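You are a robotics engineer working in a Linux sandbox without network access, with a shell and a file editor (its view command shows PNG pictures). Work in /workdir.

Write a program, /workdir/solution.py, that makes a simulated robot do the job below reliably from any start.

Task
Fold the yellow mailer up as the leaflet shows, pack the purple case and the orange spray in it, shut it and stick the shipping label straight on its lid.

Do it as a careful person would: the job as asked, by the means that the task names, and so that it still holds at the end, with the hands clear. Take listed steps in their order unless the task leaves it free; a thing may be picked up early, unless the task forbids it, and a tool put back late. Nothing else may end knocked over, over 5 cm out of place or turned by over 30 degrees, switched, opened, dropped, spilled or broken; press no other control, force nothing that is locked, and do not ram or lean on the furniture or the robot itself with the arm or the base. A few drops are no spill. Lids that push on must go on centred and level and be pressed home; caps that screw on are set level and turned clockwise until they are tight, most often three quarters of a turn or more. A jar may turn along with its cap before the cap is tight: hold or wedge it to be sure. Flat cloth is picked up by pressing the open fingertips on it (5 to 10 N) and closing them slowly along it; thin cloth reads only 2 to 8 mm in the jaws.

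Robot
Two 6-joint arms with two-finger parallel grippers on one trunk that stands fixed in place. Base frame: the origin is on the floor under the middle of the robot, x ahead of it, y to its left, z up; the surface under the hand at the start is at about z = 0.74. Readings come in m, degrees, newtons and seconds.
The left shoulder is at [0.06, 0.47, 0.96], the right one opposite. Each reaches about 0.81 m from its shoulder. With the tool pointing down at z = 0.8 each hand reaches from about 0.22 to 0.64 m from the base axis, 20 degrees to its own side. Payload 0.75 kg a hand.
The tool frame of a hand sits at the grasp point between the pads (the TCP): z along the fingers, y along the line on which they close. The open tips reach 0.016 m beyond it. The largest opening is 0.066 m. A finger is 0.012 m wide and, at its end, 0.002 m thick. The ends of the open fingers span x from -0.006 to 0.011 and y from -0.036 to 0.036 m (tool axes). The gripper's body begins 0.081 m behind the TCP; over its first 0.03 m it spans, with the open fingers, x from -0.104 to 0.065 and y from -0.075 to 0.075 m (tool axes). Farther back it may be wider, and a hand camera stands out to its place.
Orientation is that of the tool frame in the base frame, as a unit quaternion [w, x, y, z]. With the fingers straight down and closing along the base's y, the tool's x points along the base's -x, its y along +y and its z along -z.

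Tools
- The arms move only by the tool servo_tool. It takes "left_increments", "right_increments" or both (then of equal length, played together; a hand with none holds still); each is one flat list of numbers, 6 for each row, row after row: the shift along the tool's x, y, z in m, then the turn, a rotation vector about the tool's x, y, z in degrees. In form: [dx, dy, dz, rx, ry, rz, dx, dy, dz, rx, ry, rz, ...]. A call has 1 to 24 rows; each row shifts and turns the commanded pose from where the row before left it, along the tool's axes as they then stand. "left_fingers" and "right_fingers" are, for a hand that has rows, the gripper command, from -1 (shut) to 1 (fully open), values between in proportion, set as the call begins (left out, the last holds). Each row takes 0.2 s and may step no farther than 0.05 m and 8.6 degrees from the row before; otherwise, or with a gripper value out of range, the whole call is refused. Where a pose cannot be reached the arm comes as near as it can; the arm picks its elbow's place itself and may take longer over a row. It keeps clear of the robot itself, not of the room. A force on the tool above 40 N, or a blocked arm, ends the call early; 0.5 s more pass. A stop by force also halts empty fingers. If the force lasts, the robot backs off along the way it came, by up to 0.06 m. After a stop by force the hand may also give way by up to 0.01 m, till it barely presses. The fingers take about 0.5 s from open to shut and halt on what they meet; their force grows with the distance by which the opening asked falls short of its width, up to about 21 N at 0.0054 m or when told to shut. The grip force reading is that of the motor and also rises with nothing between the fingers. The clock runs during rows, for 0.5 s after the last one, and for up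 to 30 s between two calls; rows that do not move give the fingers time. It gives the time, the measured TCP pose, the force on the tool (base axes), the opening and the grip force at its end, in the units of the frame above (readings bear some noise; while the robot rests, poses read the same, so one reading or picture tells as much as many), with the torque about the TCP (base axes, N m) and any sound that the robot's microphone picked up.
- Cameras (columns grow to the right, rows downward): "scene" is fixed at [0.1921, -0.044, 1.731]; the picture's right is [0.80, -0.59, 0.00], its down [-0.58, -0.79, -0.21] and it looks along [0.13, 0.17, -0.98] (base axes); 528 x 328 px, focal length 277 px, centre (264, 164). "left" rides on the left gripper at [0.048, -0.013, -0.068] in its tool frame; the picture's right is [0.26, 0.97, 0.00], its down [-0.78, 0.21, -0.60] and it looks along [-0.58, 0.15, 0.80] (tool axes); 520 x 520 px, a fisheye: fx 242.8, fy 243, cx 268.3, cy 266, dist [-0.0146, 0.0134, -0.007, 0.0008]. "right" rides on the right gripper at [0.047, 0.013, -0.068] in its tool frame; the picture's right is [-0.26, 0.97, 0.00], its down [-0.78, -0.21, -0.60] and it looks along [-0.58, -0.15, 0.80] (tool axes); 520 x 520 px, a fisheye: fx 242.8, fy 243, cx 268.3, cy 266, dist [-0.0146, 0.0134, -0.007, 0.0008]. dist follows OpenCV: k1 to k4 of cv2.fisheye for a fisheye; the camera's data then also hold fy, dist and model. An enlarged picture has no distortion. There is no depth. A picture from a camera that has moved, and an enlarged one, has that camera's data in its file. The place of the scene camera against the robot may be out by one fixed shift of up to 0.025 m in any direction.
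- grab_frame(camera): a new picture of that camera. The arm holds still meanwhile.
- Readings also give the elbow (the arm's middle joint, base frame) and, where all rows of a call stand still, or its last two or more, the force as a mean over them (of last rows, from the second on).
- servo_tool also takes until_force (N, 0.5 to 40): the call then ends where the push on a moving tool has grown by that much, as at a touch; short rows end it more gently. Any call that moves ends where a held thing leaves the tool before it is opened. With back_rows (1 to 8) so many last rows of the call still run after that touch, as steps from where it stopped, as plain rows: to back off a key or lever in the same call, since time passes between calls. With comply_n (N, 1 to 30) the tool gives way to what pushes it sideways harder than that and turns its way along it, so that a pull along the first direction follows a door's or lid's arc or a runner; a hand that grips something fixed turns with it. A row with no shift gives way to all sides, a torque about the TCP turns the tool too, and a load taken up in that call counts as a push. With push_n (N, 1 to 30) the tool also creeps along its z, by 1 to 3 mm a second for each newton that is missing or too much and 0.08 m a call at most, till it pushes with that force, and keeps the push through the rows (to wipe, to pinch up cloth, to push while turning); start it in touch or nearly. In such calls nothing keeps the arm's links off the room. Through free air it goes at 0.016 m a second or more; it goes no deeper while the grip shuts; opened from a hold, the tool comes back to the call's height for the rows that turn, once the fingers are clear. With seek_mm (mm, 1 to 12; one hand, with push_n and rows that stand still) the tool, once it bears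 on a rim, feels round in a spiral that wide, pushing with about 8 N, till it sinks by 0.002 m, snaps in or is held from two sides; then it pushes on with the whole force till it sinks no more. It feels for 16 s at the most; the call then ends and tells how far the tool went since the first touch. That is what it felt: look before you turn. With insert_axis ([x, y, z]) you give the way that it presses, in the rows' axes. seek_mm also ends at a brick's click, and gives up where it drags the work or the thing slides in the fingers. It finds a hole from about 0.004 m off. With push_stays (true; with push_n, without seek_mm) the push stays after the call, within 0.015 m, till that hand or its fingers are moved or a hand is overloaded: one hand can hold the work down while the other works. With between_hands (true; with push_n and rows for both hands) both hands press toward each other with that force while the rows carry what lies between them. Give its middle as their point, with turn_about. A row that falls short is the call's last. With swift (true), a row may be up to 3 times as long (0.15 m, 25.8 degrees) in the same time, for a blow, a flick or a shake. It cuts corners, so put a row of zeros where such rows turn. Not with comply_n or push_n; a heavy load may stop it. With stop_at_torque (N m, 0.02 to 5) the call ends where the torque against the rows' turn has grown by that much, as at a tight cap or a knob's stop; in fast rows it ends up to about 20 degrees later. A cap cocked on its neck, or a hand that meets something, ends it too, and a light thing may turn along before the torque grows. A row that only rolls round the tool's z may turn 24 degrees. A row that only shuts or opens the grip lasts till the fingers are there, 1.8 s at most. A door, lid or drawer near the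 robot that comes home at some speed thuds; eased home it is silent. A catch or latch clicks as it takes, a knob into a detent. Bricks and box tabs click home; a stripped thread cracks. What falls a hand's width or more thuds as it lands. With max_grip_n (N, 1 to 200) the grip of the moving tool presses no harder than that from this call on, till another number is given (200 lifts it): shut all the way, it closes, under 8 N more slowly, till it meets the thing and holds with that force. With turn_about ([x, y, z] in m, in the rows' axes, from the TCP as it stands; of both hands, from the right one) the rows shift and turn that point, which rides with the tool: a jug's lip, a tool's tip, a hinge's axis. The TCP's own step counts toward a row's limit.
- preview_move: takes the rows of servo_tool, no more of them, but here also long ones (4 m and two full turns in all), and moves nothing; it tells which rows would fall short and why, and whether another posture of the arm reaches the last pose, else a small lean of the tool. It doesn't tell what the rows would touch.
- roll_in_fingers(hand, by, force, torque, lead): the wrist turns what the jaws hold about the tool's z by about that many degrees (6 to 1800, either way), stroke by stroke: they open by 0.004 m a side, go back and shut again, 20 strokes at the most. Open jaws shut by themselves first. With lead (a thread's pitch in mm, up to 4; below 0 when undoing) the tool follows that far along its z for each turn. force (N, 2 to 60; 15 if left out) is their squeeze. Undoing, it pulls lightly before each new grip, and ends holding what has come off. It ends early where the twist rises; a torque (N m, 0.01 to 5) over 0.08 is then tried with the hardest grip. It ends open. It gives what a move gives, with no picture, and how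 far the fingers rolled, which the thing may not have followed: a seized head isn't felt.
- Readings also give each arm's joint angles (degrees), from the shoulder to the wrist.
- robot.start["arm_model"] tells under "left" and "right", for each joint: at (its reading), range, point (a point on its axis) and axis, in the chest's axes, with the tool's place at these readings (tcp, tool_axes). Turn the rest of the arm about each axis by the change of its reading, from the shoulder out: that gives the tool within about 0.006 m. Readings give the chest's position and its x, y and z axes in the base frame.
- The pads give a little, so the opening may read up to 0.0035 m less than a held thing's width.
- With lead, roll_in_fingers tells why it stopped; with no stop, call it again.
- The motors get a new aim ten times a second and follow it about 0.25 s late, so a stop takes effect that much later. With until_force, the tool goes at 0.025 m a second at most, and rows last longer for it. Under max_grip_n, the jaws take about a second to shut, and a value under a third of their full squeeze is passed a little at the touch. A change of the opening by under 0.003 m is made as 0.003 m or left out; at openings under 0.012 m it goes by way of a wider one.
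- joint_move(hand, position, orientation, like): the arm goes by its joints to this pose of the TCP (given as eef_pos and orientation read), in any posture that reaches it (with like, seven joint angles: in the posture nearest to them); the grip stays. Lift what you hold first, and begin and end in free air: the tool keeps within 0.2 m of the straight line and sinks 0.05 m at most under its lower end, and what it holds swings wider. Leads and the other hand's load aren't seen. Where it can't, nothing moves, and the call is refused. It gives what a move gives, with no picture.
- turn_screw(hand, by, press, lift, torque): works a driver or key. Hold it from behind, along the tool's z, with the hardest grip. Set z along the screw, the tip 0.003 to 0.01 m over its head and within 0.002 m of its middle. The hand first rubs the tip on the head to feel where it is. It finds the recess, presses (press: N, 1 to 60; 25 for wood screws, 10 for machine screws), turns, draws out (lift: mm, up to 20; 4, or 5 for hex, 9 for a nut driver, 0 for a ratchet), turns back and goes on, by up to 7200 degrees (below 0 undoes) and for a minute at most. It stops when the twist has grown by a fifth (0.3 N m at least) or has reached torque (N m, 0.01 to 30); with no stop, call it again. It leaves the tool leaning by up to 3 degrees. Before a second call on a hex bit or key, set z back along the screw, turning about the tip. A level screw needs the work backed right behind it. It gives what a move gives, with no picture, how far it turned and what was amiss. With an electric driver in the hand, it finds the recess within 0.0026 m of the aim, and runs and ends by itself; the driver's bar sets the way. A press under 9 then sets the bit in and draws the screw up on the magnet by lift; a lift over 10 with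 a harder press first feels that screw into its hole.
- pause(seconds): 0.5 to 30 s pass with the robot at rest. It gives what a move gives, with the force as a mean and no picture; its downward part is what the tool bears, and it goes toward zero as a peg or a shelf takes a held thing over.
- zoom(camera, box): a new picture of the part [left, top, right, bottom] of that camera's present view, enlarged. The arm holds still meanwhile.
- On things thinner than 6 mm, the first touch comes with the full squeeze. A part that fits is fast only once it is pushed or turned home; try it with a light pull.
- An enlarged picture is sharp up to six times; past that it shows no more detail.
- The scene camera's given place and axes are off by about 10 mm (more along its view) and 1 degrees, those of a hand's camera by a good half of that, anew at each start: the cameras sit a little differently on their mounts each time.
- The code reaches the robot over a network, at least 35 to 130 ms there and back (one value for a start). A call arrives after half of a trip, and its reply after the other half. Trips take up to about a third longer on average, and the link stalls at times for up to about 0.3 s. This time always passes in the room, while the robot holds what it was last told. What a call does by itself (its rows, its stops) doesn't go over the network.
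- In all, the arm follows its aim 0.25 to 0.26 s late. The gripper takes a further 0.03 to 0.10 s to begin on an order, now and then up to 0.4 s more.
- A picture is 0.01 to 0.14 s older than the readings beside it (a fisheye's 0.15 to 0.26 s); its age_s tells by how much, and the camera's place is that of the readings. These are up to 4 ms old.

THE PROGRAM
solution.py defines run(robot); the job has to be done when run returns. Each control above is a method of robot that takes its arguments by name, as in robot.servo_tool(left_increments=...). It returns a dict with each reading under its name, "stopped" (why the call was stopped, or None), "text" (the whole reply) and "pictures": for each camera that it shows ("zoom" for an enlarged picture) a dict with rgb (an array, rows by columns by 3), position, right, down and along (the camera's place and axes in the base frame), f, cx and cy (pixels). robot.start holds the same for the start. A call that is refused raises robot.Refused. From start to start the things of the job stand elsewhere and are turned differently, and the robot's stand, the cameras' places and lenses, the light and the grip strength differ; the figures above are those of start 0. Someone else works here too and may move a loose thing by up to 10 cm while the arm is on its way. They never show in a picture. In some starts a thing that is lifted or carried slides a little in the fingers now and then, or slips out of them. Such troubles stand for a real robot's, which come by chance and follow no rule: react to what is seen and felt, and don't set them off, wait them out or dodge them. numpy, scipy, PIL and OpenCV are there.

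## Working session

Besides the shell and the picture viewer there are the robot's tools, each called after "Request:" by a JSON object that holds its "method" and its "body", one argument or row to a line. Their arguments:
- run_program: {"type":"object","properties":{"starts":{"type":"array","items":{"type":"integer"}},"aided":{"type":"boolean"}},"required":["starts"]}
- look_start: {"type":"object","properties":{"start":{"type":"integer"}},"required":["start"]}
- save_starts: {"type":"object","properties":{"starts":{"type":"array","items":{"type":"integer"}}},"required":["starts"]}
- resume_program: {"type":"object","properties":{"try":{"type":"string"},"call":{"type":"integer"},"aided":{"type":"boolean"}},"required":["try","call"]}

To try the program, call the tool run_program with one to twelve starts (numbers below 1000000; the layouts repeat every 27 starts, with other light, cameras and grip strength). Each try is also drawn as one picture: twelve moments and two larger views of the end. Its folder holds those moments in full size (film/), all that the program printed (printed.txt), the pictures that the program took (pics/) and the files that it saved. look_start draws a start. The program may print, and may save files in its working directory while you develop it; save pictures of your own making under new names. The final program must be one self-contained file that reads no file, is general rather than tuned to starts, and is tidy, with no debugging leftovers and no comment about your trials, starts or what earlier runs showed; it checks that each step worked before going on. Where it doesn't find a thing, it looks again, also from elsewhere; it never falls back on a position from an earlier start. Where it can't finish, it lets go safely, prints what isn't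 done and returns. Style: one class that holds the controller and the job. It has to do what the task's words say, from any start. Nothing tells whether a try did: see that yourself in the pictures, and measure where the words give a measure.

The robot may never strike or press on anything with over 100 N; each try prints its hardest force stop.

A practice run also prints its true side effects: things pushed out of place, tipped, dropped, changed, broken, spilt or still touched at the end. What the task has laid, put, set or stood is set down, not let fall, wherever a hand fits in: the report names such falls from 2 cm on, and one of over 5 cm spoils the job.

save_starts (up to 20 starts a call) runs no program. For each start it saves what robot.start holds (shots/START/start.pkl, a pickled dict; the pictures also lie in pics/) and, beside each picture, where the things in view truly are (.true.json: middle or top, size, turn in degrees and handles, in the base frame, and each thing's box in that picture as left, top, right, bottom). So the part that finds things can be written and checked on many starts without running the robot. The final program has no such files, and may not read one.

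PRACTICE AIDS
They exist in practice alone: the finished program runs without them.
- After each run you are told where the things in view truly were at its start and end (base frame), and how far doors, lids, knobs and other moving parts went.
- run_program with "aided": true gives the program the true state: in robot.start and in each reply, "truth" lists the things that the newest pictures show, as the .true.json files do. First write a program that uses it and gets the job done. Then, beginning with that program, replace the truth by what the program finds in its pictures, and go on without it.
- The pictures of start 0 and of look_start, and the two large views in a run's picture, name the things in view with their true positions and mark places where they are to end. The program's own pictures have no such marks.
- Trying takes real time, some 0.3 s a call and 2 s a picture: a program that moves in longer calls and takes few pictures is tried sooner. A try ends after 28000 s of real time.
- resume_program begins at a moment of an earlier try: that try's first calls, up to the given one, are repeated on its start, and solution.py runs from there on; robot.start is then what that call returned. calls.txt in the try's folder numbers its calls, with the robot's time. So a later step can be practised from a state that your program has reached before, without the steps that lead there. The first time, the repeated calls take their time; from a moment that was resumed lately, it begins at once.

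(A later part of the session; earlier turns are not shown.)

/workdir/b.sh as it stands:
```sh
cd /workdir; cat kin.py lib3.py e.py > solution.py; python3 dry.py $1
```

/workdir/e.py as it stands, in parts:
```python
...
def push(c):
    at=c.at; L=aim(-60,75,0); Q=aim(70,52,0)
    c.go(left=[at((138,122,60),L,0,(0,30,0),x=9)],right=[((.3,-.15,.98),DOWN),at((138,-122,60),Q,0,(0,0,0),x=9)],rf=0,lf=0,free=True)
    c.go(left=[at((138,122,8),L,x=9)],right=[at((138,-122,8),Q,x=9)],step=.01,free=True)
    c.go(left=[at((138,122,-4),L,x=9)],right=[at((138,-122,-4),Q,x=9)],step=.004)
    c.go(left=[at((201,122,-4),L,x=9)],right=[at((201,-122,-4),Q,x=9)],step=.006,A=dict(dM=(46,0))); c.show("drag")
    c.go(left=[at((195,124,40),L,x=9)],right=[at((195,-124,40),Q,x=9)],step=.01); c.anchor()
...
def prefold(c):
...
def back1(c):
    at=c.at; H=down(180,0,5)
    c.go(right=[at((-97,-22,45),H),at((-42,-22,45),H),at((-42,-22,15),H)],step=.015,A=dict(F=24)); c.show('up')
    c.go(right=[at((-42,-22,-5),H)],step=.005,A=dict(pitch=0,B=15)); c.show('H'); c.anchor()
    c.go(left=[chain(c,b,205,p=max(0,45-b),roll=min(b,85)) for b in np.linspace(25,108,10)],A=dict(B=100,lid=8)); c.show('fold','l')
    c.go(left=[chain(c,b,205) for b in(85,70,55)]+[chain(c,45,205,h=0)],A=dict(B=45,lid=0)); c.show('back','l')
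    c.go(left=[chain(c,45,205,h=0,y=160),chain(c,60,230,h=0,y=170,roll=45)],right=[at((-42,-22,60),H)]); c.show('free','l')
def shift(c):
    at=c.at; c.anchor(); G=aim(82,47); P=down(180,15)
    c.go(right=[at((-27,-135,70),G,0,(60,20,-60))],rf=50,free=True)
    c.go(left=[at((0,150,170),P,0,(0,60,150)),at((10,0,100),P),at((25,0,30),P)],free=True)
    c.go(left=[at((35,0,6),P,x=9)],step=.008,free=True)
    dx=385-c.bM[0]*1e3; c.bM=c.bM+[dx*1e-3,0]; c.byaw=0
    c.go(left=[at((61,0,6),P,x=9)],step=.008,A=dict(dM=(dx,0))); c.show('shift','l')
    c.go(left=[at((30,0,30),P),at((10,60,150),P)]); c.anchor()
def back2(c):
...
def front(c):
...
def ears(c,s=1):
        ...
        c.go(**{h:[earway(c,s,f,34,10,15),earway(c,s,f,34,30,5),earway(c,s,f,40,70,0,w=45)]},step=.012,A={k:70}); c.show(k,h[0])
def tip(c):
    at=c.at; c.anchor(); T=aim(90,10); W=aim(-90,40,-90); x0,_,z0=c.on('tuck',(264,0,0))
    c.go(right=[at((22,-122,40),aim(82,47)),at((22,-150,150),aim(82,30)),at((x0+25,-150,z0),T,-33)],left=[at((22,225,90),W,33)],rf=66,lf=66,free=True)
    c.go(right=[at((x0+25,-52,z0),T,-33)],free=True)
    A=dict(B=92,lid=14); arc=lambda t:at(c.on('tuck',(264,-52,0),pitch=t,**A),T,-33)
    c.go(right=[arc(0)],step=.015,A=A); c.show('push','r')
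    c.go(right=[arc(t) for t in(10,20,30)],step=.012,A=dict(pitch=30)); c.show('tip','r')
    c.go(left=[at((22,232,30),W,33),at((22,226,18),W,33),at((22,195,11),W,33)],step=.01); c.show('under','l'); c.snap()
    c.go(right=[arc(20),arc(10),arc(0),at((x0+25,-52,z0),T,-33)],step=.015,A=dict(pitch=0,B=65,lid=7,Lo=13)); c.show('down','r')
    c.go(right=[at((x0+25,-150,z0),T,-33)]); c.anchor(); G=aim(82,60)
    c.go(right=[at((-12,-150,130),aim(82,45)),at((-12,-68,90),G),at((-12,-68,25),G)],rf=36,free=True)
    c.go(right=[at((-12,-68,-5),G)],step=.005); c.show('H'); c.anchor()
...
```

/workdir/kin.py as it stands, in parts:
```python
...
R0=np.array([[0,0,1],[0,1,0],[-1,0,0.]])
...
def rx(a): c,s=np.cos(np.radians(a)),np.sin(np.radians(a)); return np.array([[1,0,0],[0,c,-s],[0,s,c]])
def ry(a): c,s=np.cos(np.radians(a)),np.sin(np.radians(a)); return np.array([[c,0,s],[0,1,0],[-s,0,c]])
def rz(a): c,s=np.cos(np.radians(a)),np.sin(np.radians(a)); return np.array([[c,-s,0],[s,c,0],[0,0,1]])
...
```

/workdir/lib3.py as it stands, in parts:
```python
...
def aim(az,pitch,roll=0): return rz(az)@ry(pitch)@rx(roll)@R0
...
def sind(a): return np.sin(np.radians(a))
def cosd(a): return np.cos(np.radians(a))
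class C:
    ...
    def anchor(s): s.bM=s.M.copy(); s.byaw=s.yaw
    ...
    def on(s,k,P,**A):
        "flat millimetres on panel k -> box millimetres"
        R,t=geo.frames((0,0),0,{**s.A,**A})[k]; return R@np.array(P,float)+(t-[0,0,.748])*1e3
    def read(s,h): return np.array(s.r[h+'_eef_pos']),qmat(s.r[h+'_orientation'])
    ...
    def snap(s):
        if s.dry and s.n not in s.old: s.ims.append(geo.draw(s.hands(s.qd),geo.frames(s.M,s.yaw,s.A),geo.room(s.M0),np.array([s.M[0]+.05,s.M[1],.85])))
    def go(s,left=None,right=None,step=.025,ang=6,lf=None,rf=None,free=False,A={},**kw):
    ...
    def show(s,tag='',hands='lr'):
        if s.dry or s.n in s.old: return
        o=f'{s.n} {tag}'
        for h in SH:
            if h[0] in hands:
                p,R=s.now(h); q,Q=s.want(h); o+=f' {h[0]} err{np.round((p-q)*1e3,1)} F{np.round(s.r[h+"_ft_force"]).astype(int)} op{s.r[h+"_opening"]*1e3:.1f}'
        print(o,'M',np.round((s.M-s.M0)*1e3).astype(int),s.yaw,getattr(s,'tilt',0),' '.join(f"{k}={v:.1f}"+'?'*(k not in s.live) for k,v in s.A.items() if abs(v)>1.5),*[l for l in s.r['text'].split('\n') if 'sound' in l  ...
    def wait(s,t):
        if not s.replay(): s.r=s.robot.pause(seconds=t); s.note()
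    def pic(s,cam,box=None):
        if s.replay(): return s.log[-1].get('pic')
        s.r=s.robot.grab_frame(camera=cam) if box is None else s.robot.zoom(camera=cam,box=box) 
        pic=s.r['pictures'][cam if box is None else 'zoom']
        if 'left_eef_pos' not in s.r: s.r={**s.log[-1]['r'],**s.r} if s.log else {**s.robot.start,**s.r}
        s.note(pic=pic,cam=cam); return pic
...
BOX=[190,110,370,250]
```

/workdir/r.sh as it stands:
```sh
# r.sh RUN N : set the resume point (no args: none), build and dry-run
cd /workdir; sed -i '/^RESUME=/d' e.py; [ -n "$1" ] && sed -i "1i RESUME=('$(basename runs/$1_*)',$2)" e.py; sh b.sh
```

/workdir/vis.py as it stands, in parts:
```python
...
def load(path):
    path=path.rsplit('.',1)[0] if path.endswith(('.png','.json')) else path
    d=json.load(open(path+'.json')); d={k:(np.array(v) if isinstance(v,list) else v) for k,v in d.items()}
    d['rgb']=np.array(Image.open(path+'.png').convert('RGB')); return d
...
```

```bash
cd /workdir && cat kin.py geo.py
```

```text
import numpy as np
from scipy.spatial.transform import Rotation as Rot
DOWN=np.array([[-1,0,0],[0,1,0],[0,0,-1.]])
R0=np.array([[0,0,1],[0,1,0],[-1,0,0.]])
SH={'left':np.array([.06,.47,.96]),'right':np.array([.06,-.47,.96])}
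SG={'left':np.array([-1,1,1,-1,1,-1.]),'right':np.ones(6)}
LO=np.array([-175,-104,2,-175,-105,-175.]);HI=np.array([175,70,178,175,126,175.])
TOOL=.1997
def rx(a): c,s=np.cos(np.radians(a)),np.sin(np.radians(a)); return np.array([[1,0,0],[0,c,-s],[0,s,c]])
def ry(a): c,s=np.cos(np.radians(a)),np.sin(np.radians(a)); return np.array([[c,0,s],[0,1,0],[-s,0,c]])
def rz(a): c,s=np.cos(np.radians(a)),np.sin(np.radians(a)); return np.array([[c,-s,0],[s,c,0],[0,0,1]])
def rot(v): return Rot.from_rotvec(np.radians(np.asarray(v,float))).as_matrix()
def rvec(R): return np.degrees(Rot.from_matrix(R).as_rotvec())
def qmat(q): return Rot.from_quat([q[1],q[2],q[3],q[0]]).as_matrix()
def frame(z,y):
    z=np.array(z,float);z/=np.linalg.norm(z);y=np.array(y,float);y-=z*(y@z);y/=np.linalg.norm(y)
    return np.c_[np.cross(y,z),y,z]
def fk(h,q,all=False):
    A=rz(q[0])@ry(q[1]); e=SH[h]+A@[.06,0,.3]; B=A@ry(q[2]-90); w=e+B@[.3,0,0]
    R=B@rx(q[3])@ry(q[4])@rx(q[5])@R0; p=w+TOOL*R[:,2]
    return (p,R,e,w) if all else (p,R)
def ik(h,p,R,near=None):
    w=np.asarray(p)-TOOL*R[:,2]-SH[h]; az=np.degrees(np.arctan2(w[1],w[0])); r=np.hypot(w[0],w[1]); d=np.linalg.norm(w)
    a=np.hypot(.06,.3); b=.3; off=np.degrees(np.arctan2(.06,.3))
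    if d>a+b-1e-4: return None
    bend=np.degrees(np.arccos((d*d-a*a-b*b)/(2*a*b))); 
    q2=np.degrees(np.arctan2(r,w[2])-np.arccos((a*a+d*d-b*b)/(2*a*d)))-off; q3=bend+off
    M=(rz(az)@ry(q2+q3-90)).T@R@R0.T
    q5=np.degrees(np.arccos(np.clip(M[0,0],-1,1))); q4=np.degrees(np.arctan2(M[1,0],-M[2,0])); q6=np.degrees(np.arctan2(M[0,1],M[0,2]))
    wr=lambda x:(x+180)%360-180
    s=[np.array([az,q2,q3,q4,q5,q6]),np.array([az,q2,q3,wr(q4+180),-q5,wr(q6+180)])]
    if near is None: return s[0]
    return min(s,key=lambda q:np.abs(q-near).sum())
def joints(r,h): return np.delete(np.array(r[h+'_joint angles'],float),2)*SG[h]
def axes(h,q):
    A=rz(q[0]); B=A@ry(q[1]+q[2]-90); C=B@rx(q[3]); p,R,e,w=fk(h,q,True)
    return np.array([[0,0,1],A[:,1],A[:,1],B[:,0],C[:,1],R[:,2]]),np.array([SH[h],SH[h],e,w,w,w])
def jac(h,q,p):
    ax,pt=axes(h,q); return np.c_[np.cross(ax,p-pt),ax].T
def grav(h,q):
    p,R,e,w=fk(h,q,True); ax,pt=axes(h,q); t=np.zeros(6)
    for m,c,n in[(.8,SH[h]+(e-SH[h])*.68,2),(.73,e+(w-e)*.62,3),(.95,w+R[:,2]*.105-R[:,0]*.013,6)]:
        t[:n]+=(ax[:n]*np.cross(c-pt[:n],[0,0,-9.81*m])).sum(1)
    return t
"offline geometry: articulated blank, grippers, room; clearances and drawing (dev only)"
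import numpy as np, cv2
from kin import *
def mir(P,sx,sy): return [(x*sx,y*sy) for x,y in P]
def sym(P): return P+[(x,-y) for x,y in P[::-1]]
EAR=[(62.1,85),(119.9,85),(118.1,115.2),(103.8,140),(66,140),(62.1,135.6)]
WING=[(124.8,77),(125.9,85.9),(129.8,94.6),(136.4,103.7),(146.7,113.7),(160.9,124),(173,131.1),(211.3,131.2),(230.6,77)]
# name: parent, pivot, axis, polygon
PAN={'floor':(None,(0,0),(0,0),sym([(-59,88),(59,88)])),
 'F':('floor',(-59,0),(0,1),sym([(-111.4,.1),(-112.8,5.2),(-116.7,9.2),(-122.1,10.8),(-122.2,85.3),(-59,85.3)])),
 'B':('floor',(59,0),(0,-1),sym([(59,85.3),(122,85.3)])),
 'lid':('B',(122,0),(0,-1),sym([(122,77.8),(237,77.8)])),
 'tuck':('lid',(237,0),(0,-1),sym([(237,72.7),(271.9,72.7),(280.3,71),(287.5,66.2),(292.2,59.1),(293.9,50.7)]))}
for n,s in(('L',1),('R',-1)):
    PAN[n+'fe']=('F',(0,85*s),(s,0),mir(EAR,-1,s)); PAN[n+'be']=('B',(0,85*s),(s,0),mir(EAR,1,s)); PAN[n+'w']=('lid',(0,77*s),(s,0),mir(WING,1,s))
    PAN[n+'o']=('floor',(0,88*s),(s,0),mir([(-60.7,88),(60.7,88),(60.7,151),(-60.7,151)],1,s))
    PAN[n+'t']=(n+'o',(0,151*s),(s,0),mir([(-56.4,151),(56.4,151),(56.4,158),(-56.4,158)],1,s))
    PAN[n+'i']=(n+'t',(0,158*s),(s,0),mir([(-56.4,158),(56.4,158),(53.4,219.3),(43.5,219.3),(40.5,222.2),(21.5,222.2),(18.5,219.3),(-18.5,219.3),(-21.5,222.2),(-40.5,222.2),(-43.5,219.3),(-53.4,219.3)],1,s))
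NAMES={'front wall':'F','back wall':'B','lid':'lid','tuck flap':'tuck'}
for n,s in(('L','left '),('R','right ')): NAMES.update({s+'front ear':n+'fe',s+'back ear':n+'be',s+'lid wing':n+'w',s+'outer wall':n+'o',s+'wall top':n+'t',s+'inner wall':n+'i'})
def frames(M,yaw,A):
    "flat coordinates (m, z=0 mid card) -> world"
    R=rz(yaw); t=np.array([M[0],M[1],.7495])
    for k,ax,pv in(('pitch',(0,-1,0),(-.059,0,0)),('rollL',(-1,0,0),(0,.088,0)),('rollR',(1,0,0),(0,-.088,0))):
        Q=rot(np.array(ax)*A.get(k,0)); t=t+R@(pv-Q@pv); R=R@Q
    T={'floor':(R,t)}
    for n,(par,pv,ax,_) in PAN.items():
        if par:
            R,t=T[par]; Q=rot(np.array([*ax,0])*A.get(n,0)); p=np.array([*pv,0])*1e-3; T[n]=(R@Q,t+R@(p-Q@p))
    return T
def polysdf(P,G):
    P=np.array(P,float)*1e-3; a=P[None]; b=np.roll(P,-1,0)[None]; g=G[:,None,:2]; e=b-a
    t=np.clip(((g-a)*e).sum(-1)/(e*e).sum(-1),0,1); d=np.linalg.norm(g-a-e*t[...,None],axis=-1).min(1)
    cr=((a[...,1]>g[...,1])!=(b[...,1]>g[...,1]))&(g[...,0]<a[...,0]+(g[...,1]-a[...,1])*e[...,0]/np.where(e[...,1]==0,1e-9,e[...,1]))
    d=np.where(cr.sum(1)%2,-d,d); z=abs(G[:,2])-.0015
    return np.minimum(np.maximum(d,z),0)+np.hypot(np.maximum(d,0),np.maximum(z,0))
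def boxsdf(lo,hi,G):
    d=np.maximum(np.array(lo)-G,G-np.array(hi)); return np.minimum(d.max(1),0)+np.linalg.norm(np.maximum(d,0),axis=1)
SEC=[(0,-2,9,0,2),(-8,-5,10.5,0,4.5),(-50,-20.5,18,4.4,23),(-68,-27,27,6,25),(-90,-27,27,7,26)]
def ring(x0,x1,y0,y1,z,st):
    nx,ny=int((x1-x0)/st)+2,int((y1-y0)/st)+2
    return [(x,y,z) for x in np.linspace(x0,x1,nx) for y in(y0,y1)]+[(x,y,z) for y in np.linspace(y0,y1,ny) for x in(x0,x1)]
S_=np.array(SEC[::-1],float)
FING=np.array([p for z in[*np.arange(0,-90,-2.)] for p in ring(*[np.interp(z,S_[:,0],S_[:,k]) for k in(1,2,3,4)],z,4 if z>-20 else 9)])*1e-3
def blocks(h): 
    c=-13 if h=='left' else 13
    return {'rail':((-19,-76,-117),(19,76,-88)),'cam':((36,c-14,-112),(65,c+14,-84)),'mount':((-116,-24,-158),(-40,24,-108)),'body':((-40,-38,-150),(38,38,-100)),'wrist':((-33,-33,-250),(33,33,-150))}
def surf(lo,hi,st=8):
    g=np.stack(np.meshgrid(*[np.linspace(a,b,int((b-a)/st)+2) for a,b in zip(lo,hi)],indexing='ij'),-1).reshape(-1,3)
    return g[((g==lo)|(g==hi)).any(1)]*1e-3
BODY={h:{k:surf(*v) for k,v in blocks(h).items()} for h in SH}
def hand(h,p,R,op,q=None):
    P={'f+':FING+[0,op/2,0],'f-':(FING+[0,op/2,0])*[1,-1,1],**BODY[h]}; P={k:p+v@R.T for k,v in P.items()}
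    if q is not None:
        _,_,e,w=fk(h,q,True); u=(w-e)/.3; n=frame(u,[0,0,1])
        P['arm']=np.array([e+u*t+.035*(n[:,0]*np.cos(a)+n[:,1]*np.sin(a)) for t in np.linspace(0,.3,20) for a in np.arange(0,6.28,.6)])
    return P
def room(M0):
    x,y=M0[:2]
    return {'platform':((-.3,-.62,.775),(.177,.62,.848)),'board':((x-.133,y-.39,.6),(x+.317,y+.39,.748)),'feeder':((x+.094,y-.372,.7),(x+.212,y-.252,.823)),'label':((x+.07,y-.337,.8225),(x+.15,y-.287,.8235)),'table':((.1,-.6,.6),(1,.7,.74)),**{f'leaflet{i}':((x+.35+i*.015,y-.2,.7),(x+.6,y+.22,.745+i*.013)) for i in range(0,8)}}
from scipy.spatial import cKDTree
def clear(H,T,Rm,lim=.012,things={}):
    "H: hand -> parts; returns {(hand,part,obstacle):distance} for all below lim"
    out={}
    for h,P in H.items():
        for k,G in P.items():
            lo,hi=G.min(0)-lim,G.max(0)+lim
            for n,b in Rm.items():
                if (lo<b[1]).all() and (hi>b[0]).all(): out[h[0],k,n]=boxsdf(*b,G).min()
            for n in('purple case','orange spray'):
                if n in things: t=things[n]; sz=np.array(t['size'])/2; out[h[0],k,n[7:]]=boxsdf(-sz,sz,(G-t['centre'])@rz(t['yaw'])).min()
            for n,(R,t) in T.items():
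                L=(G-t)@R; poly=np.array(PAN[n][3])*1e-3; m=(abs(L[:,2])<lim+.002)&(L[:,:2]>poly.min(0)-lim).all(1)&(L[:,:2]<poly.max(0)+lim).all(1)
                if m.any(): out[h[0],k,n]=polysdf(PAN[n][3],L[m]).min()
    if len(H)==2:
        for k,G in H['left'].items():
            for j,Q in H['right'].items():
                if (G.min(0)-.03<Q.max(0)).all() and (G.max(0)+.03>Q.min(0)).all(): out['l',k,'r '+j]=cKDTree(Q).query(G[::2],distance_upper_bound=.03)[0].min()-.012
    return {k:v for k,v in out.items() if v<lim}
def draw(H,T,Rm,c,views=((180,89.9),(0,0),(90,0),(40,30)),size=380,span=.6):
    ims=[]
    for az,el in views:
        W=rz(az)@ry(el); d,r,u=W[:,0],-W[:,1],W[:,2]
        if el>80: r,u=np.array([0,-1,0]),np.array([1,0,0])
        im=np.full((size,size,3),255,np.uint8); px=lambda G:np.round(np.c_[(G-c)@r,-(G-c)@u]*size/span+size/2).astype(np.int32); it=[]
        for n,(lo,hi) in Rm.items():
            G=np.array([[x,y,z] for x in(lo[0],hi[0]) for y in(lo[1],hi[1]) for z in(max(lo[2],.74),hi[2])]); cv2.polylines(im,[cv2.convexHull(px(G))],True,(90,160,90))
        for n,(R,t) in T.items():
            G=np.c_[np.array(PAN[n][3])*1e-3,np.zeros(len(PAN[n][3]))]@R.T+t; it.append((G.mean(0)@d,px(G),(235,190,50) if R[:,2]@d<0 else (200,140,30)))
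        for h,P in H.items():
            for k,G in P.items(): it.append((G.mean(0)@d,cv2.convexHull(px(G)),(120,130,200) if h=='left' else (200,120,120)))
        for _,P,col in sorted(it,key=lambda a:-a[0]):
            o=im.copy(); cv2.fillPoly(o,[P],col); im=cv2.addWeighted(o,.7,im,.3,0); cv2.polylines(im,[P],True,(40,40,40))
        ims.append(im)
    return np.hstack(ims)
```

```bash
cd /workdir && ls runs | tail -8 && ls runs/035_start0 runs/035_start0/film runs/036_start0 && cat vis.py && cat dry.py && cat pv.py tools.py
```

```text
029_start0
030_start0
031_start0
032_start0
033_start0
034_start0
035_start0
036_start0
runs/035_start0:
calls.txt
film
film.png
log.pkl
printed.txt
solution.py

runs/035_start0/film:
00_85s.png
01_92s.png
02_98s.png
03_104s.png
04_110s.png
05_117s.png
06_133s.png
07_154s.png
08_164s.png
09_174s.png
10_183s.png
11_183s.png

runs/036_start0:
calls.txt
film
film.png
log.pkl
printed.txt
solution.py
import numpy as np, json, cv2
from PIL import Image
def load(path):
    path=path.rsplit('.',1)[0] if path.endswith(('.png','.json')) else path
    d=json.load(open(path+'.json')); d={k:(np.array(v) if isinstance(v,list) else v) for k,v in d.items()}
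    d['rgb']=np.array(Image.open(path+'.png').convert('RGB')); return d
def camR(c):
    R=np.c_[c['right'],c['down'],c['along']]; u,_,v=np.linalg.svd(R); return u@v
def proj(c,P,pos=None,R=None):
    R=camR(c) if R is None else R; pos=c['position'] if pos is None else pos
    q=(np.asarray(P,float)-pos)@R
    if c.get('model')=='fisheye':
        r=np.hypot(q[...,0],q[...,1])+1e-12; t=np.arctan2(r,q[...,2]); k=c['dist']
        td=t*(1+k[0]*t**2+k[1]*t**4+k[2]*t**6+k[3]*t**8)
        return np.stack([c['cx']+c['f']*td*q[...,0]/r,c['cy']+c['fy']*td*q[...,1]/r],-1)
    return np.stack([c['cx']+c['f']*q[...,0]/q[...,2],c['cy']+c['f']*q[...,1]/q[...,2]],-1)
def rectify(c,x0,x1,y0,y1,z,res,**k):
    xs=np.arange(x1,x0,-res); ys=np.arange(y1,y0,-res)
    X,Y=np.meshgrid(xs,ys,indexing='ij'); uv=proj(c,np.stack([X,Y,np.full_like(X,z)],-1),**k).astype(np.float32)
    return cv2.remap(c['rgb'],uv[...,0],uv[...,1],cv2.INTER_CUBIC),(uv[...,0]>1)&(uv[...,1]>1)&(uv[...,0]<c['rgb'].shape[1]-2)&(uv[...,1]<c['rgb'].shape[0]-2)
from scipy.optimize import least_squares
from scipy.spatial.transform import Rotation as Rot
from scipy.ndimage import map_coordinates
def rays(c,uv):
    x=(uv[...,0]-c['cx'])/c['f']; y=(uv[...,1]-c['cy'])/c.get('fy',c['f'])
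    if c.get('model')=='fisheye':
        td=np.hypot(x,y)+1e-12; t=td.copy(); k=c['dist']
        for _ in range(5): t=td/(1+k[0]*t**2+k[1]*t**4+k[2]*t**6+k[3]*t**8)
        return np.stack([np.sin(t)*x/td,np.sin(t)*y/td,np.cos(t)],-1)
    d=np.stack([x,y,np.ones_like(x)],-1); return d/np.linalg.norm(d,axis=-1,keepdims=True)
HALF=[(-111.4,0),(-112.8,5.2),(-116.7,9.2),(-122.1,10.8),(-122.2,85.3),(-119.9,85.3),(-118.1,115.2),(-103.8,140),(-66,140),(-62.1,135.6),(-62.1,86),(-59.7,86),(-60.8,95.6),(-60.7,152.3),(-56.4,152.4),(-53.4,219.3),(-43.5,219.3),(-40.5,222.2),(-21.5,222.2),(-18.5,219.3),(18.5,219.3),(21.5,222.2),(40.5,222.2),(43.5,219.3),(53.4,219.3),(56.4,152.4),(60.7,152.3),(60.8,95.6),(59.7,86),(62.1,86),(62.1,135.6),(66,140),(103.8,140),(118.1,115.2),(119.9,85.3),(122.9,85.3),(122.9,77.8),(124.8,77.8),(125.9,85.9),(129.8,94.6),(136.4,103.7),(146.7,113.7),(160.9,124),(173,131.1),(211.3,131.2),(230.6,77.8),(237.7,77.8),(237.7,72.7),(271.9,72.7),(280.3,71),(287.5,66.2),(292.2,59.1),(293.9,50.7)]
OUT=np.array(HALF+[(x,-y) for x,y in HALF[::-1][:-1]])
def sdf():
    k=4; im=np.zeros((600*k,600*k),np.uint8)
    P=lambda q:np.round((np.array(q)[:,::-1]+[300,220])*k*16).astype(np.int32)
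    cv2.fillPoly(im,[P(OUT)],1,shift=4)
    for a in(1,-1):
        for b in(1,-1): cv2.fillPoly(im,[P([(a*18.9,b*79.4),(a*43.3,b*79.4),(a*43.3,b*84.1),(a*18.9,b*84.1)])],0,shift=4)
    d=(cv2.distanceTransform(1-im,cv2.DIST_L2,5)-cv2.distanceTransform(im,cv2.DIST_L2,5))/k
    return lambda G:map_coordinates(d,[(G[:,0]*1e3+220)*k,(G[:,1]*1e3+300)*k],order=1,mode='nearest')*1e-3
SDF=sdf()
def edges(c):
    g=cv2.GaussianBlur(c['rgb'].astype(np.float32),(0,0),.8); R,G,B=g[...,0],g[...,1],g[...,2]
    yel=(R>G*1.03)&(B<.55*G)&(R>70); grn=(G>R*1.15)&(G>B*1.05)&(G>25)
    Y=R-B; gx=cv2.Sobel(Y,cv2.CV_32F,1,0)/8; gy=cv2.Sobel(Y,cv2.CV_32F,0,1)/8; m=np.hypot(gx,gy)
    v,u=np.nonzero(m>8); n=np.c_[gx[v,u],gy[v,u]]/m[v,u,None]; p=np.c_[u,v].astype(float)
    at=lambda I,q,o=1:map_coordinates(I,q[:,::-1].T,order=o,mode='nearest')
    a,b,m0=at(m,p-n),at(m,p+n),m[v,u]
    ok=(m0>=a)&(m0>b)&at(yel,p+3*n,0)&at(grn,p-3*n,0)
    t=.5*(a-b)/(a-2*m0+b-1e-9)
    return (p+n*t[:,None])[ok]
def fitflat(c,M,uv=None):
    uv=edges(c) if uv is None else uv; d=rays(c,uv); R0=camR(c); p0=c['position']
    def res(a):
        R=Rot.from_rotvec(a[:3]).as_matrix()@R0; p=p0+a[3:]*.2; w=d@R.T; t=(.751-p[2])/np.minimum(w[:,2],-.05)
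        return np.r_[SDF(p+w*t[:,None]-M)/t*243*np.sqrt(np.minimum(-w[:,2],1).clip(.05)),a*10]
    a=np.zeros(6)
    for s in(10,4,1.5,.6): r=least_squares(res,a,loss='cauchy',f_scale=s,x_scale=.01,diff_step=None,jac=lambda a:np.stack([(res(a+e)-res(a-e))/2e-3 for e in np.eye(6)*1e-3],1),max_nfev=25); a=r.x
    e=res(a)[:-6]
    return p0+a[3:]*.2,Rot.from_rotvec(a[:3]).as_matrix()@R0,(abs(e)<1).mean(),len(e),np.median(abs(e))
"dry run of solution.py with a perfect stand-in robot: catches crashes and unreachable poses"
import sys,pickle,numpy as np,os
from kin import *
class Dry:
    class Refused(Exception): pass
    def __init__(s,start): s.start=start; s.r=dict(start); s.q={h:joints(start,h) for h in SH}; s.P={h:(np.array(start[h+'_eef_pos']),qmat(start[h+'_orientation'])) for h in SH}
    def servo_tool(s,**a):
        r=dict(s.r)
        for h in SH:
            p,R=s.P[h]
            for row in np.reshape(a.get(h+'_increments',[]),(-1,6)):
                if np.linalg.norm(row[:3])>.05 or np.linalg.norm(row[3:])>8.6: print('REFUSED',h,row)
                p=p+R@row[:3]; R=R@rot(row[3:]); s.q[h]=ik(h,p,R,s.q[h])
            s.P[h]=(p,R); x=Rot.from_matrix(R).as_quat()
            r[h+'_eef_pos']=list(p); r[h+'_orientation']=[x[3],*x[:3]]; r[h+'_joint angles']=list(np.insert(s.q[h]*SG[h],2,0))
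        s.r=r; return r
    def grab_frame(s,camera): return {**s.r,'pictures':s.pics}
    def zoom(s,camera,box): return {**s.r,'pictures':{'zoom':s.pics[camera]}}
    def pause(s,seconds): return s.r
if __name__=='__main__':
    g={}; exec(open('solution.py').read(),g); st=pickle.load(open(f'shots/{sys.argv[1] if len(sys.argv)>1 else 0}/start.pkl','rb')); pics=st['pictures']
    import json,glob; st['truth']=sum((json.load(open(f))['things'] for f in sorted(glob.glob(f'shots/{sys.argv[1] if len(sys.argv)>1 else 0}/pics/*.true.json'))),[])
    if g.get('RESUME'):
        st=[l for l in pickle.load(open(f"runs/{g['RESUME'][0]}/log.pkl",'rb')) if l['n']==g['RESUME'][1]][0]['r']; st['pictures']=pics
    d=Dry(st); d.pics=pics; os.chdir('tmp'); g['run'](d)
"montage of the pictures in the last run's log: pv.py [run] [cols] [scale] [indices]"
import sys,pickle,glob,numpy as np
from PIL import Image,ImageDraw
run=sorted(glob.glob('runs/*'))[-1] if len(sys.argv)<2 or sys.argv[1]=='-' else glob.glob(f'runs/{sys.argv[1]}_*')[0]
L=[l for l in pickle.load(open(run+'/log.pkl','rb')) if 'pic' in l]
cols=int(sys.argv[2]) if len(sys.argv)>2 else 3; sc=float(sys.argv[3]) if len(sys.argv)>3 else 1
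if len(sys.argv)>4: L=eval('[l for i,l in enumerate(L) for n,cam in [(l["n"],l["cam"])] if '+sys.argv[4]+']')
ims=[Image.fromarray(l['pic']['rgb']) for l in L]
w=int(528*sc); rows=[ims[i:i+cols] for i in range(0,len(ims),cols)]; hs=[int(max(i.height for i in r)*sc) for r in rows]
W=Image.new('RGB',(w*cols,sum(hs))); D=ImageDraw.Draw(W)
for k,(i,l) in enumerate(zip(ims,L)):
    o=((k%cols)*w,sum(hs[:k//cols])); W.paste(i.resize((int(i.width*sc),int(i.height*sc)),Image.LANCZOS),o); D.text((o[0]+3,o[1]+3),str(l['n']),fill=(255,0,0),font_size=16)
W.save('tmp/a.png'); print(run,W.size)
from PIL import Image
import sys,glob
def montage(files,out,cols=3,scale=1.0):
    ims=[Image.open(f).convert('RGB') for f in files]
    w=int(max(i.width for i in ims)*scale); h=int(max(i.height for i in ims)*scale)
    rows=(len(ims)+cols-1)//cols
    W=Image.new('RGB',(w*cols,h*rows))
    for k,i in enumerate(ims):
        W.paste(i.resize((int(i.width*scale),int(i.height*scale)),Image.LANCZOS),((k%cols)*w,(k//cols)*h))
    W.save(out)
if __name__=='__main__':
    montage(sys.argv[4:],sys.argv[1],int(sys.argv[2]),float(sys.argv[3]))
```

View /workdir/start0/pics/000_scene.png

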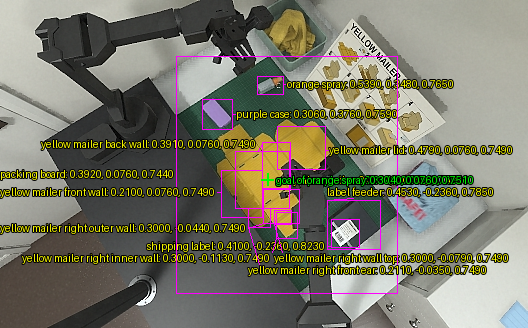

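View /workdir/runs/035_start0/film.png

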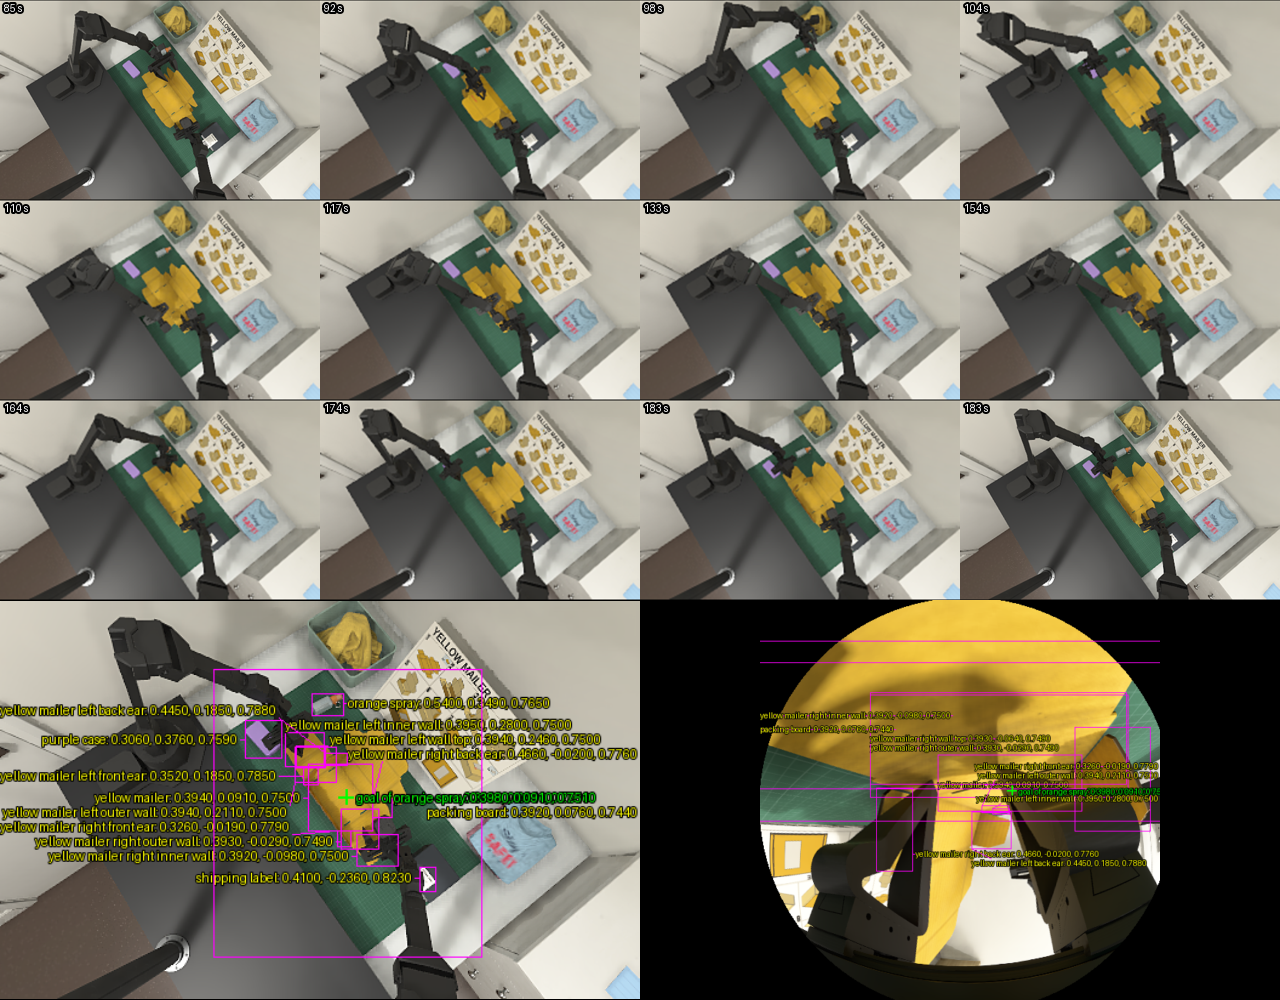

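```bash
cd /workdir && cat runs/035_start0/printed.txt runs/036_start0/printed.txt; python3 - <<'E'
import pickle
L=pickle.load(open('runs/035_start0/log.pkl','rb'))
print(L[-1]['r']['text'])
for t in L[-1]['r']['truth']: print(t)
E
```

```text
48 fold l err[-0.2 -1.5  1.8] F[-9 11  7] op39.9 M [93 15] 0.0 0 lid=6.7 B=68.3 F=135.5
49 held l err[ 1.8 -1.9  0.7] F[-4  4  6] op39.9 M [93 15] 0.0 0 lid=6.6 B=68.3 F=137.7 Rfe=-4.2 Lfe=-4.2
50 back l err[ 1.3  1.6 -2.2] F[  6 -11  -3] op39.6 M [93 15] 0.0 0 lid=6.6 B=68.3 F=81.9
51 free l err[ 0.6  2.5 -3.5] F[-1  2 -7] op39.6 M [93 15] 0.0 0 lid=6.6 B=68.3 F=81.9
54 Lbe l err[ 2.1  1.4 -1.6] F[10 -1 -7] op0.0 M [93 15] 0.0 0 Lbe=84.2 lid=6.6? B=67.0 F=82.0
55 Lbe l err[ 0.1  0.6 -0.2] F[-6  6  6] op0.0 M [93 15] 0.0 0 Lbe=140.2 lid=6.6? B=63.3 F=82.0
56 Lbe l err[-0.3 -0.7 -2. ] F[-3  0 -7] op0.0 M [93 15] 0.0 0 Lbe=70.8 lid=6.6? B=63.2 F=82.0
59 Lfe l err[ 0.9  1.  -0.7] F[-8  6  4] op0.0 M [94 15] 0.0 0 Lbe=70.7 lid=6.6? B=63.2 F=83.6 Lfe=85.9
60 Lfe l err[ 1.7  0.5 -0.1] F[-9  6  4] op0.0 M [94 15] 0.0 0 Lbe=70.7 lid=6.6? B=63.2 F=76.5 Lfe=141.4
61 Lfe l err[-0.1 -2.2  1.9] F[ 9 -3 -7] op0.0 M [94 15] 0.0 0 Lbe=70.7 lid=6.6? B=63.2 F=76.7 Lfe=71.9
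64 push r err[ 1.5 -1.3  1.1] F[11  8 -6] op66.0 M [68 13] -10.0 0 Lbe=70.7 lid=7.2 B=87.3 F=76.5 Lfe=71.7
65 tip r err[ 2.1 -0.9  0.7] F[ 9  9 -6] op66.0 M [14 10] -36.0 3 Lbe=70.7 lid=8.2 B=95.7 F=73.4 Rfe=2.2 Lfe=71.7
66 under l err[-0.2 -2.   0.9] F[-7  2  4] op66.0 M [14 10] -36.0 3 Lbe=70.7 lid=8.3 B=95.7 F=73.4 Rfe=2.3 Lfe=71.7
67 down r err[1.  1.1 1. ] F[-17  -9   3] op66.0 M [29 -3] -21.0 7 Lbe=70.6 lid=5.5 B=58.4 F=83.3 Rfe=2.3? Lfe=71.6
69 right hand out of reach, approached as far as the arm can: row 11 (row 11: the arm can't take that pose from this posture; short by 0.005 m and 1.0 degrees)
ERR clipped
clock: 183.3
left_eef_pos: [0.3695, 0.2568, 0.8215]
left_orientation: [0.246, 0.643, 0.687, -0.232]
left_ft_force: [9.2, -3.4, -6.7]
left_wrist_torque: [0.16, -0.2, 0.18]
left_opening: 0.0
left_grip_force: 16.6
left_joint angles: [16.0, 18.1, 0.0, 128.8, 67.9, 40.3, -127.1]
left_elbow: [0.2038, 0.429, 1.2271]
right_eef_pos: [0.414, -0.0378, 0.7718]
right_orientation: [0.282, -0.595, 0.703, 0.269]
right_ft_force: [-2.3, -1.2, 10.8]
right_wrist_torque: [0.02, 0.04, 0.07]
right_opening: 0.036
right_grip_force: 0.0
right_joint angles: [40.5, 43.3, 0.0, 95.7, 82.7, 29.8, -111.6]
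right_elbow: [0.2491, -0.3081, 1.1371]
left joints allow a turn about the tool's z of: [40.0, -300.0]
chest position: [-0.0001, -0.0, 0.96]
chest axes: [[1.0, 0.0, 0.0002], [0.0, 1.0, 0.0], [-0.0002, 0.0, 1.0]]
{'name': 'yellow mailer', 'centre': [0.394, 0.091, 0.75], 'size': [0.176, 0.118, 0.003], 'yaw': -90.0, 'tilt': 0, 'foot_top_z': [0.748, 0.751]}
{'name': 'purple case', 'centre': [0.306, 0.376, 0.759], 'size': [0.056, 0.112, 0.022], 'yaw': -174.0, 'tilt': 0, 'foot_top_z': [0.748, 0.77]}
{'name': 'yellow mailer inside', 'top': [0.398, 0.091, 0.751], 'size': [0.132, 0.091], 'yaw': -90.0}
{'name': 'orange spray', 'centre': [0.54, 0.349, 0.765], 'size': [0.049, 0.102, 0.034], 'yaw': -96.0, 'tilt': 0, 'foot_top_z': [0.748, 0.782]}
{'name': 'shipping label', 'centre': [0.41, -0.236, 0.823], 'size': [0.05, 0.08, 0.0], 'yaw': -90.0, 'tilt': 0, 'foot_top_z': [0.822, 0.824]}
{'name': 'yellow mailer right outer wall', 'centre': [0.393, -0.029, 0.749], 'moves': 'turns', 'axis': [-1.0, 0.01, 0.0], 'pivot': [0.393, 0.003, 0.749], 'now': -0.0, 'shut_open': [90.0, 0.0]}
{'name': 'yellow mailer right wall top', 'centre': [0.393, -0.064, 0.749], 'moves': 'turns', 'axis': [-1.0, 0.01, 0.0], 'pivot': [0.393, -0.06, 0.749], 'now': 0.7, 'shut_open': [90.0, 0.0]}
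{'name': 'yellow mailer right back ear', 'centre': [0.466, -0.02, 0.776], 'handles': [[0.464, -0.041, 0.773]], 'moves': 'turns', 'axis': [-0.45, 0.0, -0.89], 'pivot': [0.466, 0.006, 0.778], 'now': -0.8, 'shut_open': [90.0, 0.0]}
{'name': 'yellow mailer right inner wall', 'centre': [0.392, -0.098, 0.75], 'handles': [[0.392, -0.121, 0.75]], 'moves': 'turns', 'axis': [-1.0, 0.01, 0.0], 'pivot': [0.393, -0.067, 0.75], 'now': -0.0, 'shut_open': [90.0, 0.0]}
{'name': 'yellow mailer left front ear', 'centre': [0.352, 0.185, 0.785], 'handles': [[0.372, 0.191, 0.786]], 'moves': 'turns', 'axis': [0.23, 0.0, -0.97], 'pivot': [0.327, 0.177, 0.781], 'now': 71.9, 'shut_open': [90.0, 0.0]}
{'name': 'yellow mailer left wall top', 'centre': [0.394, 0.246, 0.75], 'moves': 'turns', 'axis': [1.0, -0.01, 0.0], 'pivot': [0.394, 0.243, 0.75], 'now': 0.0, 'shut_open': [90.0, 0.0]}
{'name': 'yellow mailer left inner wall', 'centre': [0.395, 0.28, 0.75], 'handles': [[0.395, 0.304, 0.749]], 'moves': 'turns', 'axis': [1.0, -0.01, 0.0], 'pivot': [0.394, 0.249, 0.75], 'now': 0.0, 'shut_open': [90.0, 0.0]}
{'name': 'yellow mailer left outer wall', 'centre': [0.394, 0.211, 0.75], 'moves': 'turns', 'axis': [1.0, -0.01, 0.0], 'pivot': [0.394, 0.18, 0.75], 'now': -0.1, 'shut_open': [90.0, 0.0]}
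{'name': 'yellow mailer right front ear', 'centre': [0.326, -0.019, 0.779], 'handles': [[0.327, -0.04, 0.775]], 'moves': 'turns', 'axis': [-0.23, 0.0, 0.97], 'pivot': [0.326, 0.007, 0.781], 'now': -1.0, 'shut_open': [90.0, 0.0]}
{'name': 'yellow mailer left back ear', 'centre': [0.445, 0.185, 0.788], 'handles': [[0.425, 0.191, 0.793]], 'moves': 'turns', 'axis': [0.45, 0.0, 0.89], 'pivot': [0.468, 0.176, 0.778], 'now': 70.7, 'shut_open': [90.0, 0.0]}
{'name': 'packing board', 'centre': [0.392, 0.076, 0.744], 'size': [0.78, 0.45, 0.008], 'yaw': -90.0, 'tilt': 0, 'foot_top_z': [0.74, 0.748]}
```

```bash
cd /workdir && python3 - <<'E'
s=open('e.py').read()
i=s.index('def tip(c)')
s=s[:i]+'''def roll1(c):
    at=c.at; c.anchor(); H=aim(-90,55); F=c.A['F']
    def ear(r,d=0,p=22):
        R=rx(-r)@ry(F-90)@aim(90,p-r*.25); return at(c.on('Rfe',(-92,-115,0),rollL=r)-R[:,2]*d,R)
    c.go(left=[at((-12,160,80),H),at((-12,138,20),H)],lf=36,free=True)
    c.go(left=[at((-12,138,-5),H)],step=.005); c.show('H')
    c.go(right=[at((22,-140,40),aim(82,47)),at((-20,-170,90),aim(85,35)),ear(0,45),ear(0)],rf=30,free=True); c.show('at','r')
    c.go(right=[ear(0)],rf=0); c.show('grip','r')
    c.go(right=[ear(r) for r in np.linspace(5,30,6)],A=dict(rollL=30,Lo=30)); c.show('roll')
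    c.go(right=[ear(r) for r in np.linspace(35,55,5)],A=dict(rollL=55,Lo=55)); c.show('roll'); c.snap(); c.wait(6)
    c.go(right=[ear(r) for r in np.linspace(50,0,11)],A=dict(rollL=0,Lo=0)); c.show('back')
    c.go(right=[ear(0)],rf=30); G=aim(85,58)
    c.go(right=[ear(0,45),at((-20,-150,100),aim(85,40)),at((-12,-60,70),G),at((-12,-50,22),G)],free=True)
    c.go(right=[at((-12,-50,-5),G)],step=.005); c.show('H'); c.snap()
    c.go(left=[at((-12,175,50),H),at((-12,240,110),H)],A=dict(Lo=28)); c.show('free','l'); c.pic('scene',BOX)
def side(f,r,s=1): return np.array([88+r*cosd(f),1.5+r*sind(f)])
def over(c):
    at=c.at; c.anchor(); X=-10; R=lambda p:aim(-90,p,90)
    def end(f,p,gap=0,l=24):
        y,z=side(f,134)-l*np.array([cosd(p),sind(p)])-(13+gap)*np.array([-sind(p),cosd(p)]); return at((X,y,z),R(p))
    f0=c.A['Lo']
    c.go(left=[(*at((X,245,75),R(40)),(-60,40,150)),end(f0,38,6,0),end(f0,38,4)],lf=0,free=True); c.show('under','l'); c.snap()
    c.go(left=[end(f,np.interp(f,[30,90],[38,62])) for f in np.linspace(f0,92,9)],step=.015,A=dict(Lo=90,Lfe=90,Lbe=90)); c.show('up','l')
    def bend(a,op=0,r=42): return at((X,86-r*sind(a)+3*cosd(a),66+r*cosd(a)+3*sind(a)),R(np.interp(a,[0,50],[62,70])),OS*op/2)
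    c.go(left=[bend(a) for a in(10,20,30,40)],step=.015,A=dict(Lt=20,Li=20)); c.show('bend','l')
    for op in(16,32,48): c.go(left=[bend(40,op)],lf=op)
    c.go(left=[bend(a,48) for a in(50,60,70,80,90)],step=.015,A=dict(Lt=45,Li=45)); c.show('bend','l'); c.snap()
    c.go(left=[at((X,92,36),R(80),-OS*24),at((X,92,24),R(90),-OS*24)],step=.008,A=dict(Lt=68,Li=68)); c.show('down','l'); c.pic('right')
    for op in(38,28,19,12):
        c.go(left=[at((X,91,24),R(90),-OS*op/2)]); c.go(left=[at((X,91,24),R(90),-OS*op/2)],lf=op); c.show('close','l')
    c.go(left=[at((X,84.5,24),R(90))],lf=0,A=dict(Lt=90,Li=90)); c.show('pinch','l'); c.snap(); c.pic('right')
    c.go(left=[at((X,84.5,24),R(90))],lf=24); c.show('open','l'); c.pic('right')
OS=-1
def main(c):
    push(c); prefold(c); back1(c); shift(c); back2(c); front(c); ears(c); roll1(c); over(c)
'''
open('e.py','w').write(s)
E
sh r.sh 035 61; python3 -c "
from kin import *
print(rz(-90)@ry(90)@rx(90)@R0)"
```

```text
   touch F 84(121,52) 100(108,37) 92(105,37) 104(103,37) 124(102,37) 138(102,37)
   touch Lbe 0(99,140) 34(93,140) 54(87,138) 86(75,122) 122(76,121) 142(77,128)
   touch Lfe - 30(100,140) 52(96,139) 86(75,121) 122(76,120) 144(76,127)
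62 J {'l': [-19, 26, 123, -68, 36, 126]} | r.f/board=-11 r.f/table=-3 r.f/Ro=-1 r.f/Rt=0 r.f/Ri=4
63 J {'l': [-19, 30, 123, -73, 34, 132]} | l.f/Lo=-1 l.f/board=-8 l.f/Lt=-1 l.f/table=-0 l.f/Li=3
ERR unreachable right [ 0.3222 -0.0644  0.801 ] [  39.4045   36.1737  125.1155  127.4588   56.5769 -178.576 ]
[[ 1.00000000e+00  1.22464680e-16  3.74939946e-33]
 [ 1.22464680e-16 -1.00000000e+00 -6.12323400e-17]
 [-3.74939946e-33  6.12323400e-17 -1.00000000e+00]]
```

```bash
cd /workdir && sed -i 's/^OS=-1/OS=1/; s/def ear(r,d=0,p=22)/def ear(r,d=0,p=32)/' e.py && sh r.sh 035 61 | tail -n +4
```

```text
62 J {'l': [-19, 26, 123, -68, 36, 126]} | r.f/board=-11 r.f/table=-3 r.f/Ro=-1 r.f/Rt=0 r.f/Ri=4
63 J {'l': [-19, 30, 123, -73, 34, 132]} | l.f/Lo=-1 l.f/board=-8 l.f/Lt=-1 l.f/table=-0 l.f/Li=3
64 J {'r': [47, 36, 117, 130, 41, -170]} dqr=14 | 
65 J {'r': [47, 36, 117, 130, 41, -170]} | r.f/Rfe=-1
66 J {'r': [55, 25, 95, 32, 32, -66]} dqr=24 | 
67 J {'r': [63, 47, 39, 5, 79, -38]} dqr=18 | l.f/Lfe=-1 r.cam/Ri=5
69 J {'r': [47, 36, 117, 130, 41, -170]} dqr=24 | 
70 J {'r': [47, 36, 117, 130, 41, -170]} | 
71 J {'r': [51, 47, 77, 33, 35, -56]} dqr=20 | 
72 J {'r': [51, 50, 77, 36, 33, -59]} | r.f/board=-8 r.f/floor=-1 r.f/table=0 r.rail/Rfe=2
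73 J {'l': [-2, 9, 126, -49, 53, 118]} | 
75 J {'l': [0, 29, 127, -77, 55, -119]} | 
ERR unreachable left [0.3805 0.1921 0.8555] [ -27.4246   12.8202  116.5877  -41.5689   42.3627 -177.8848]
```

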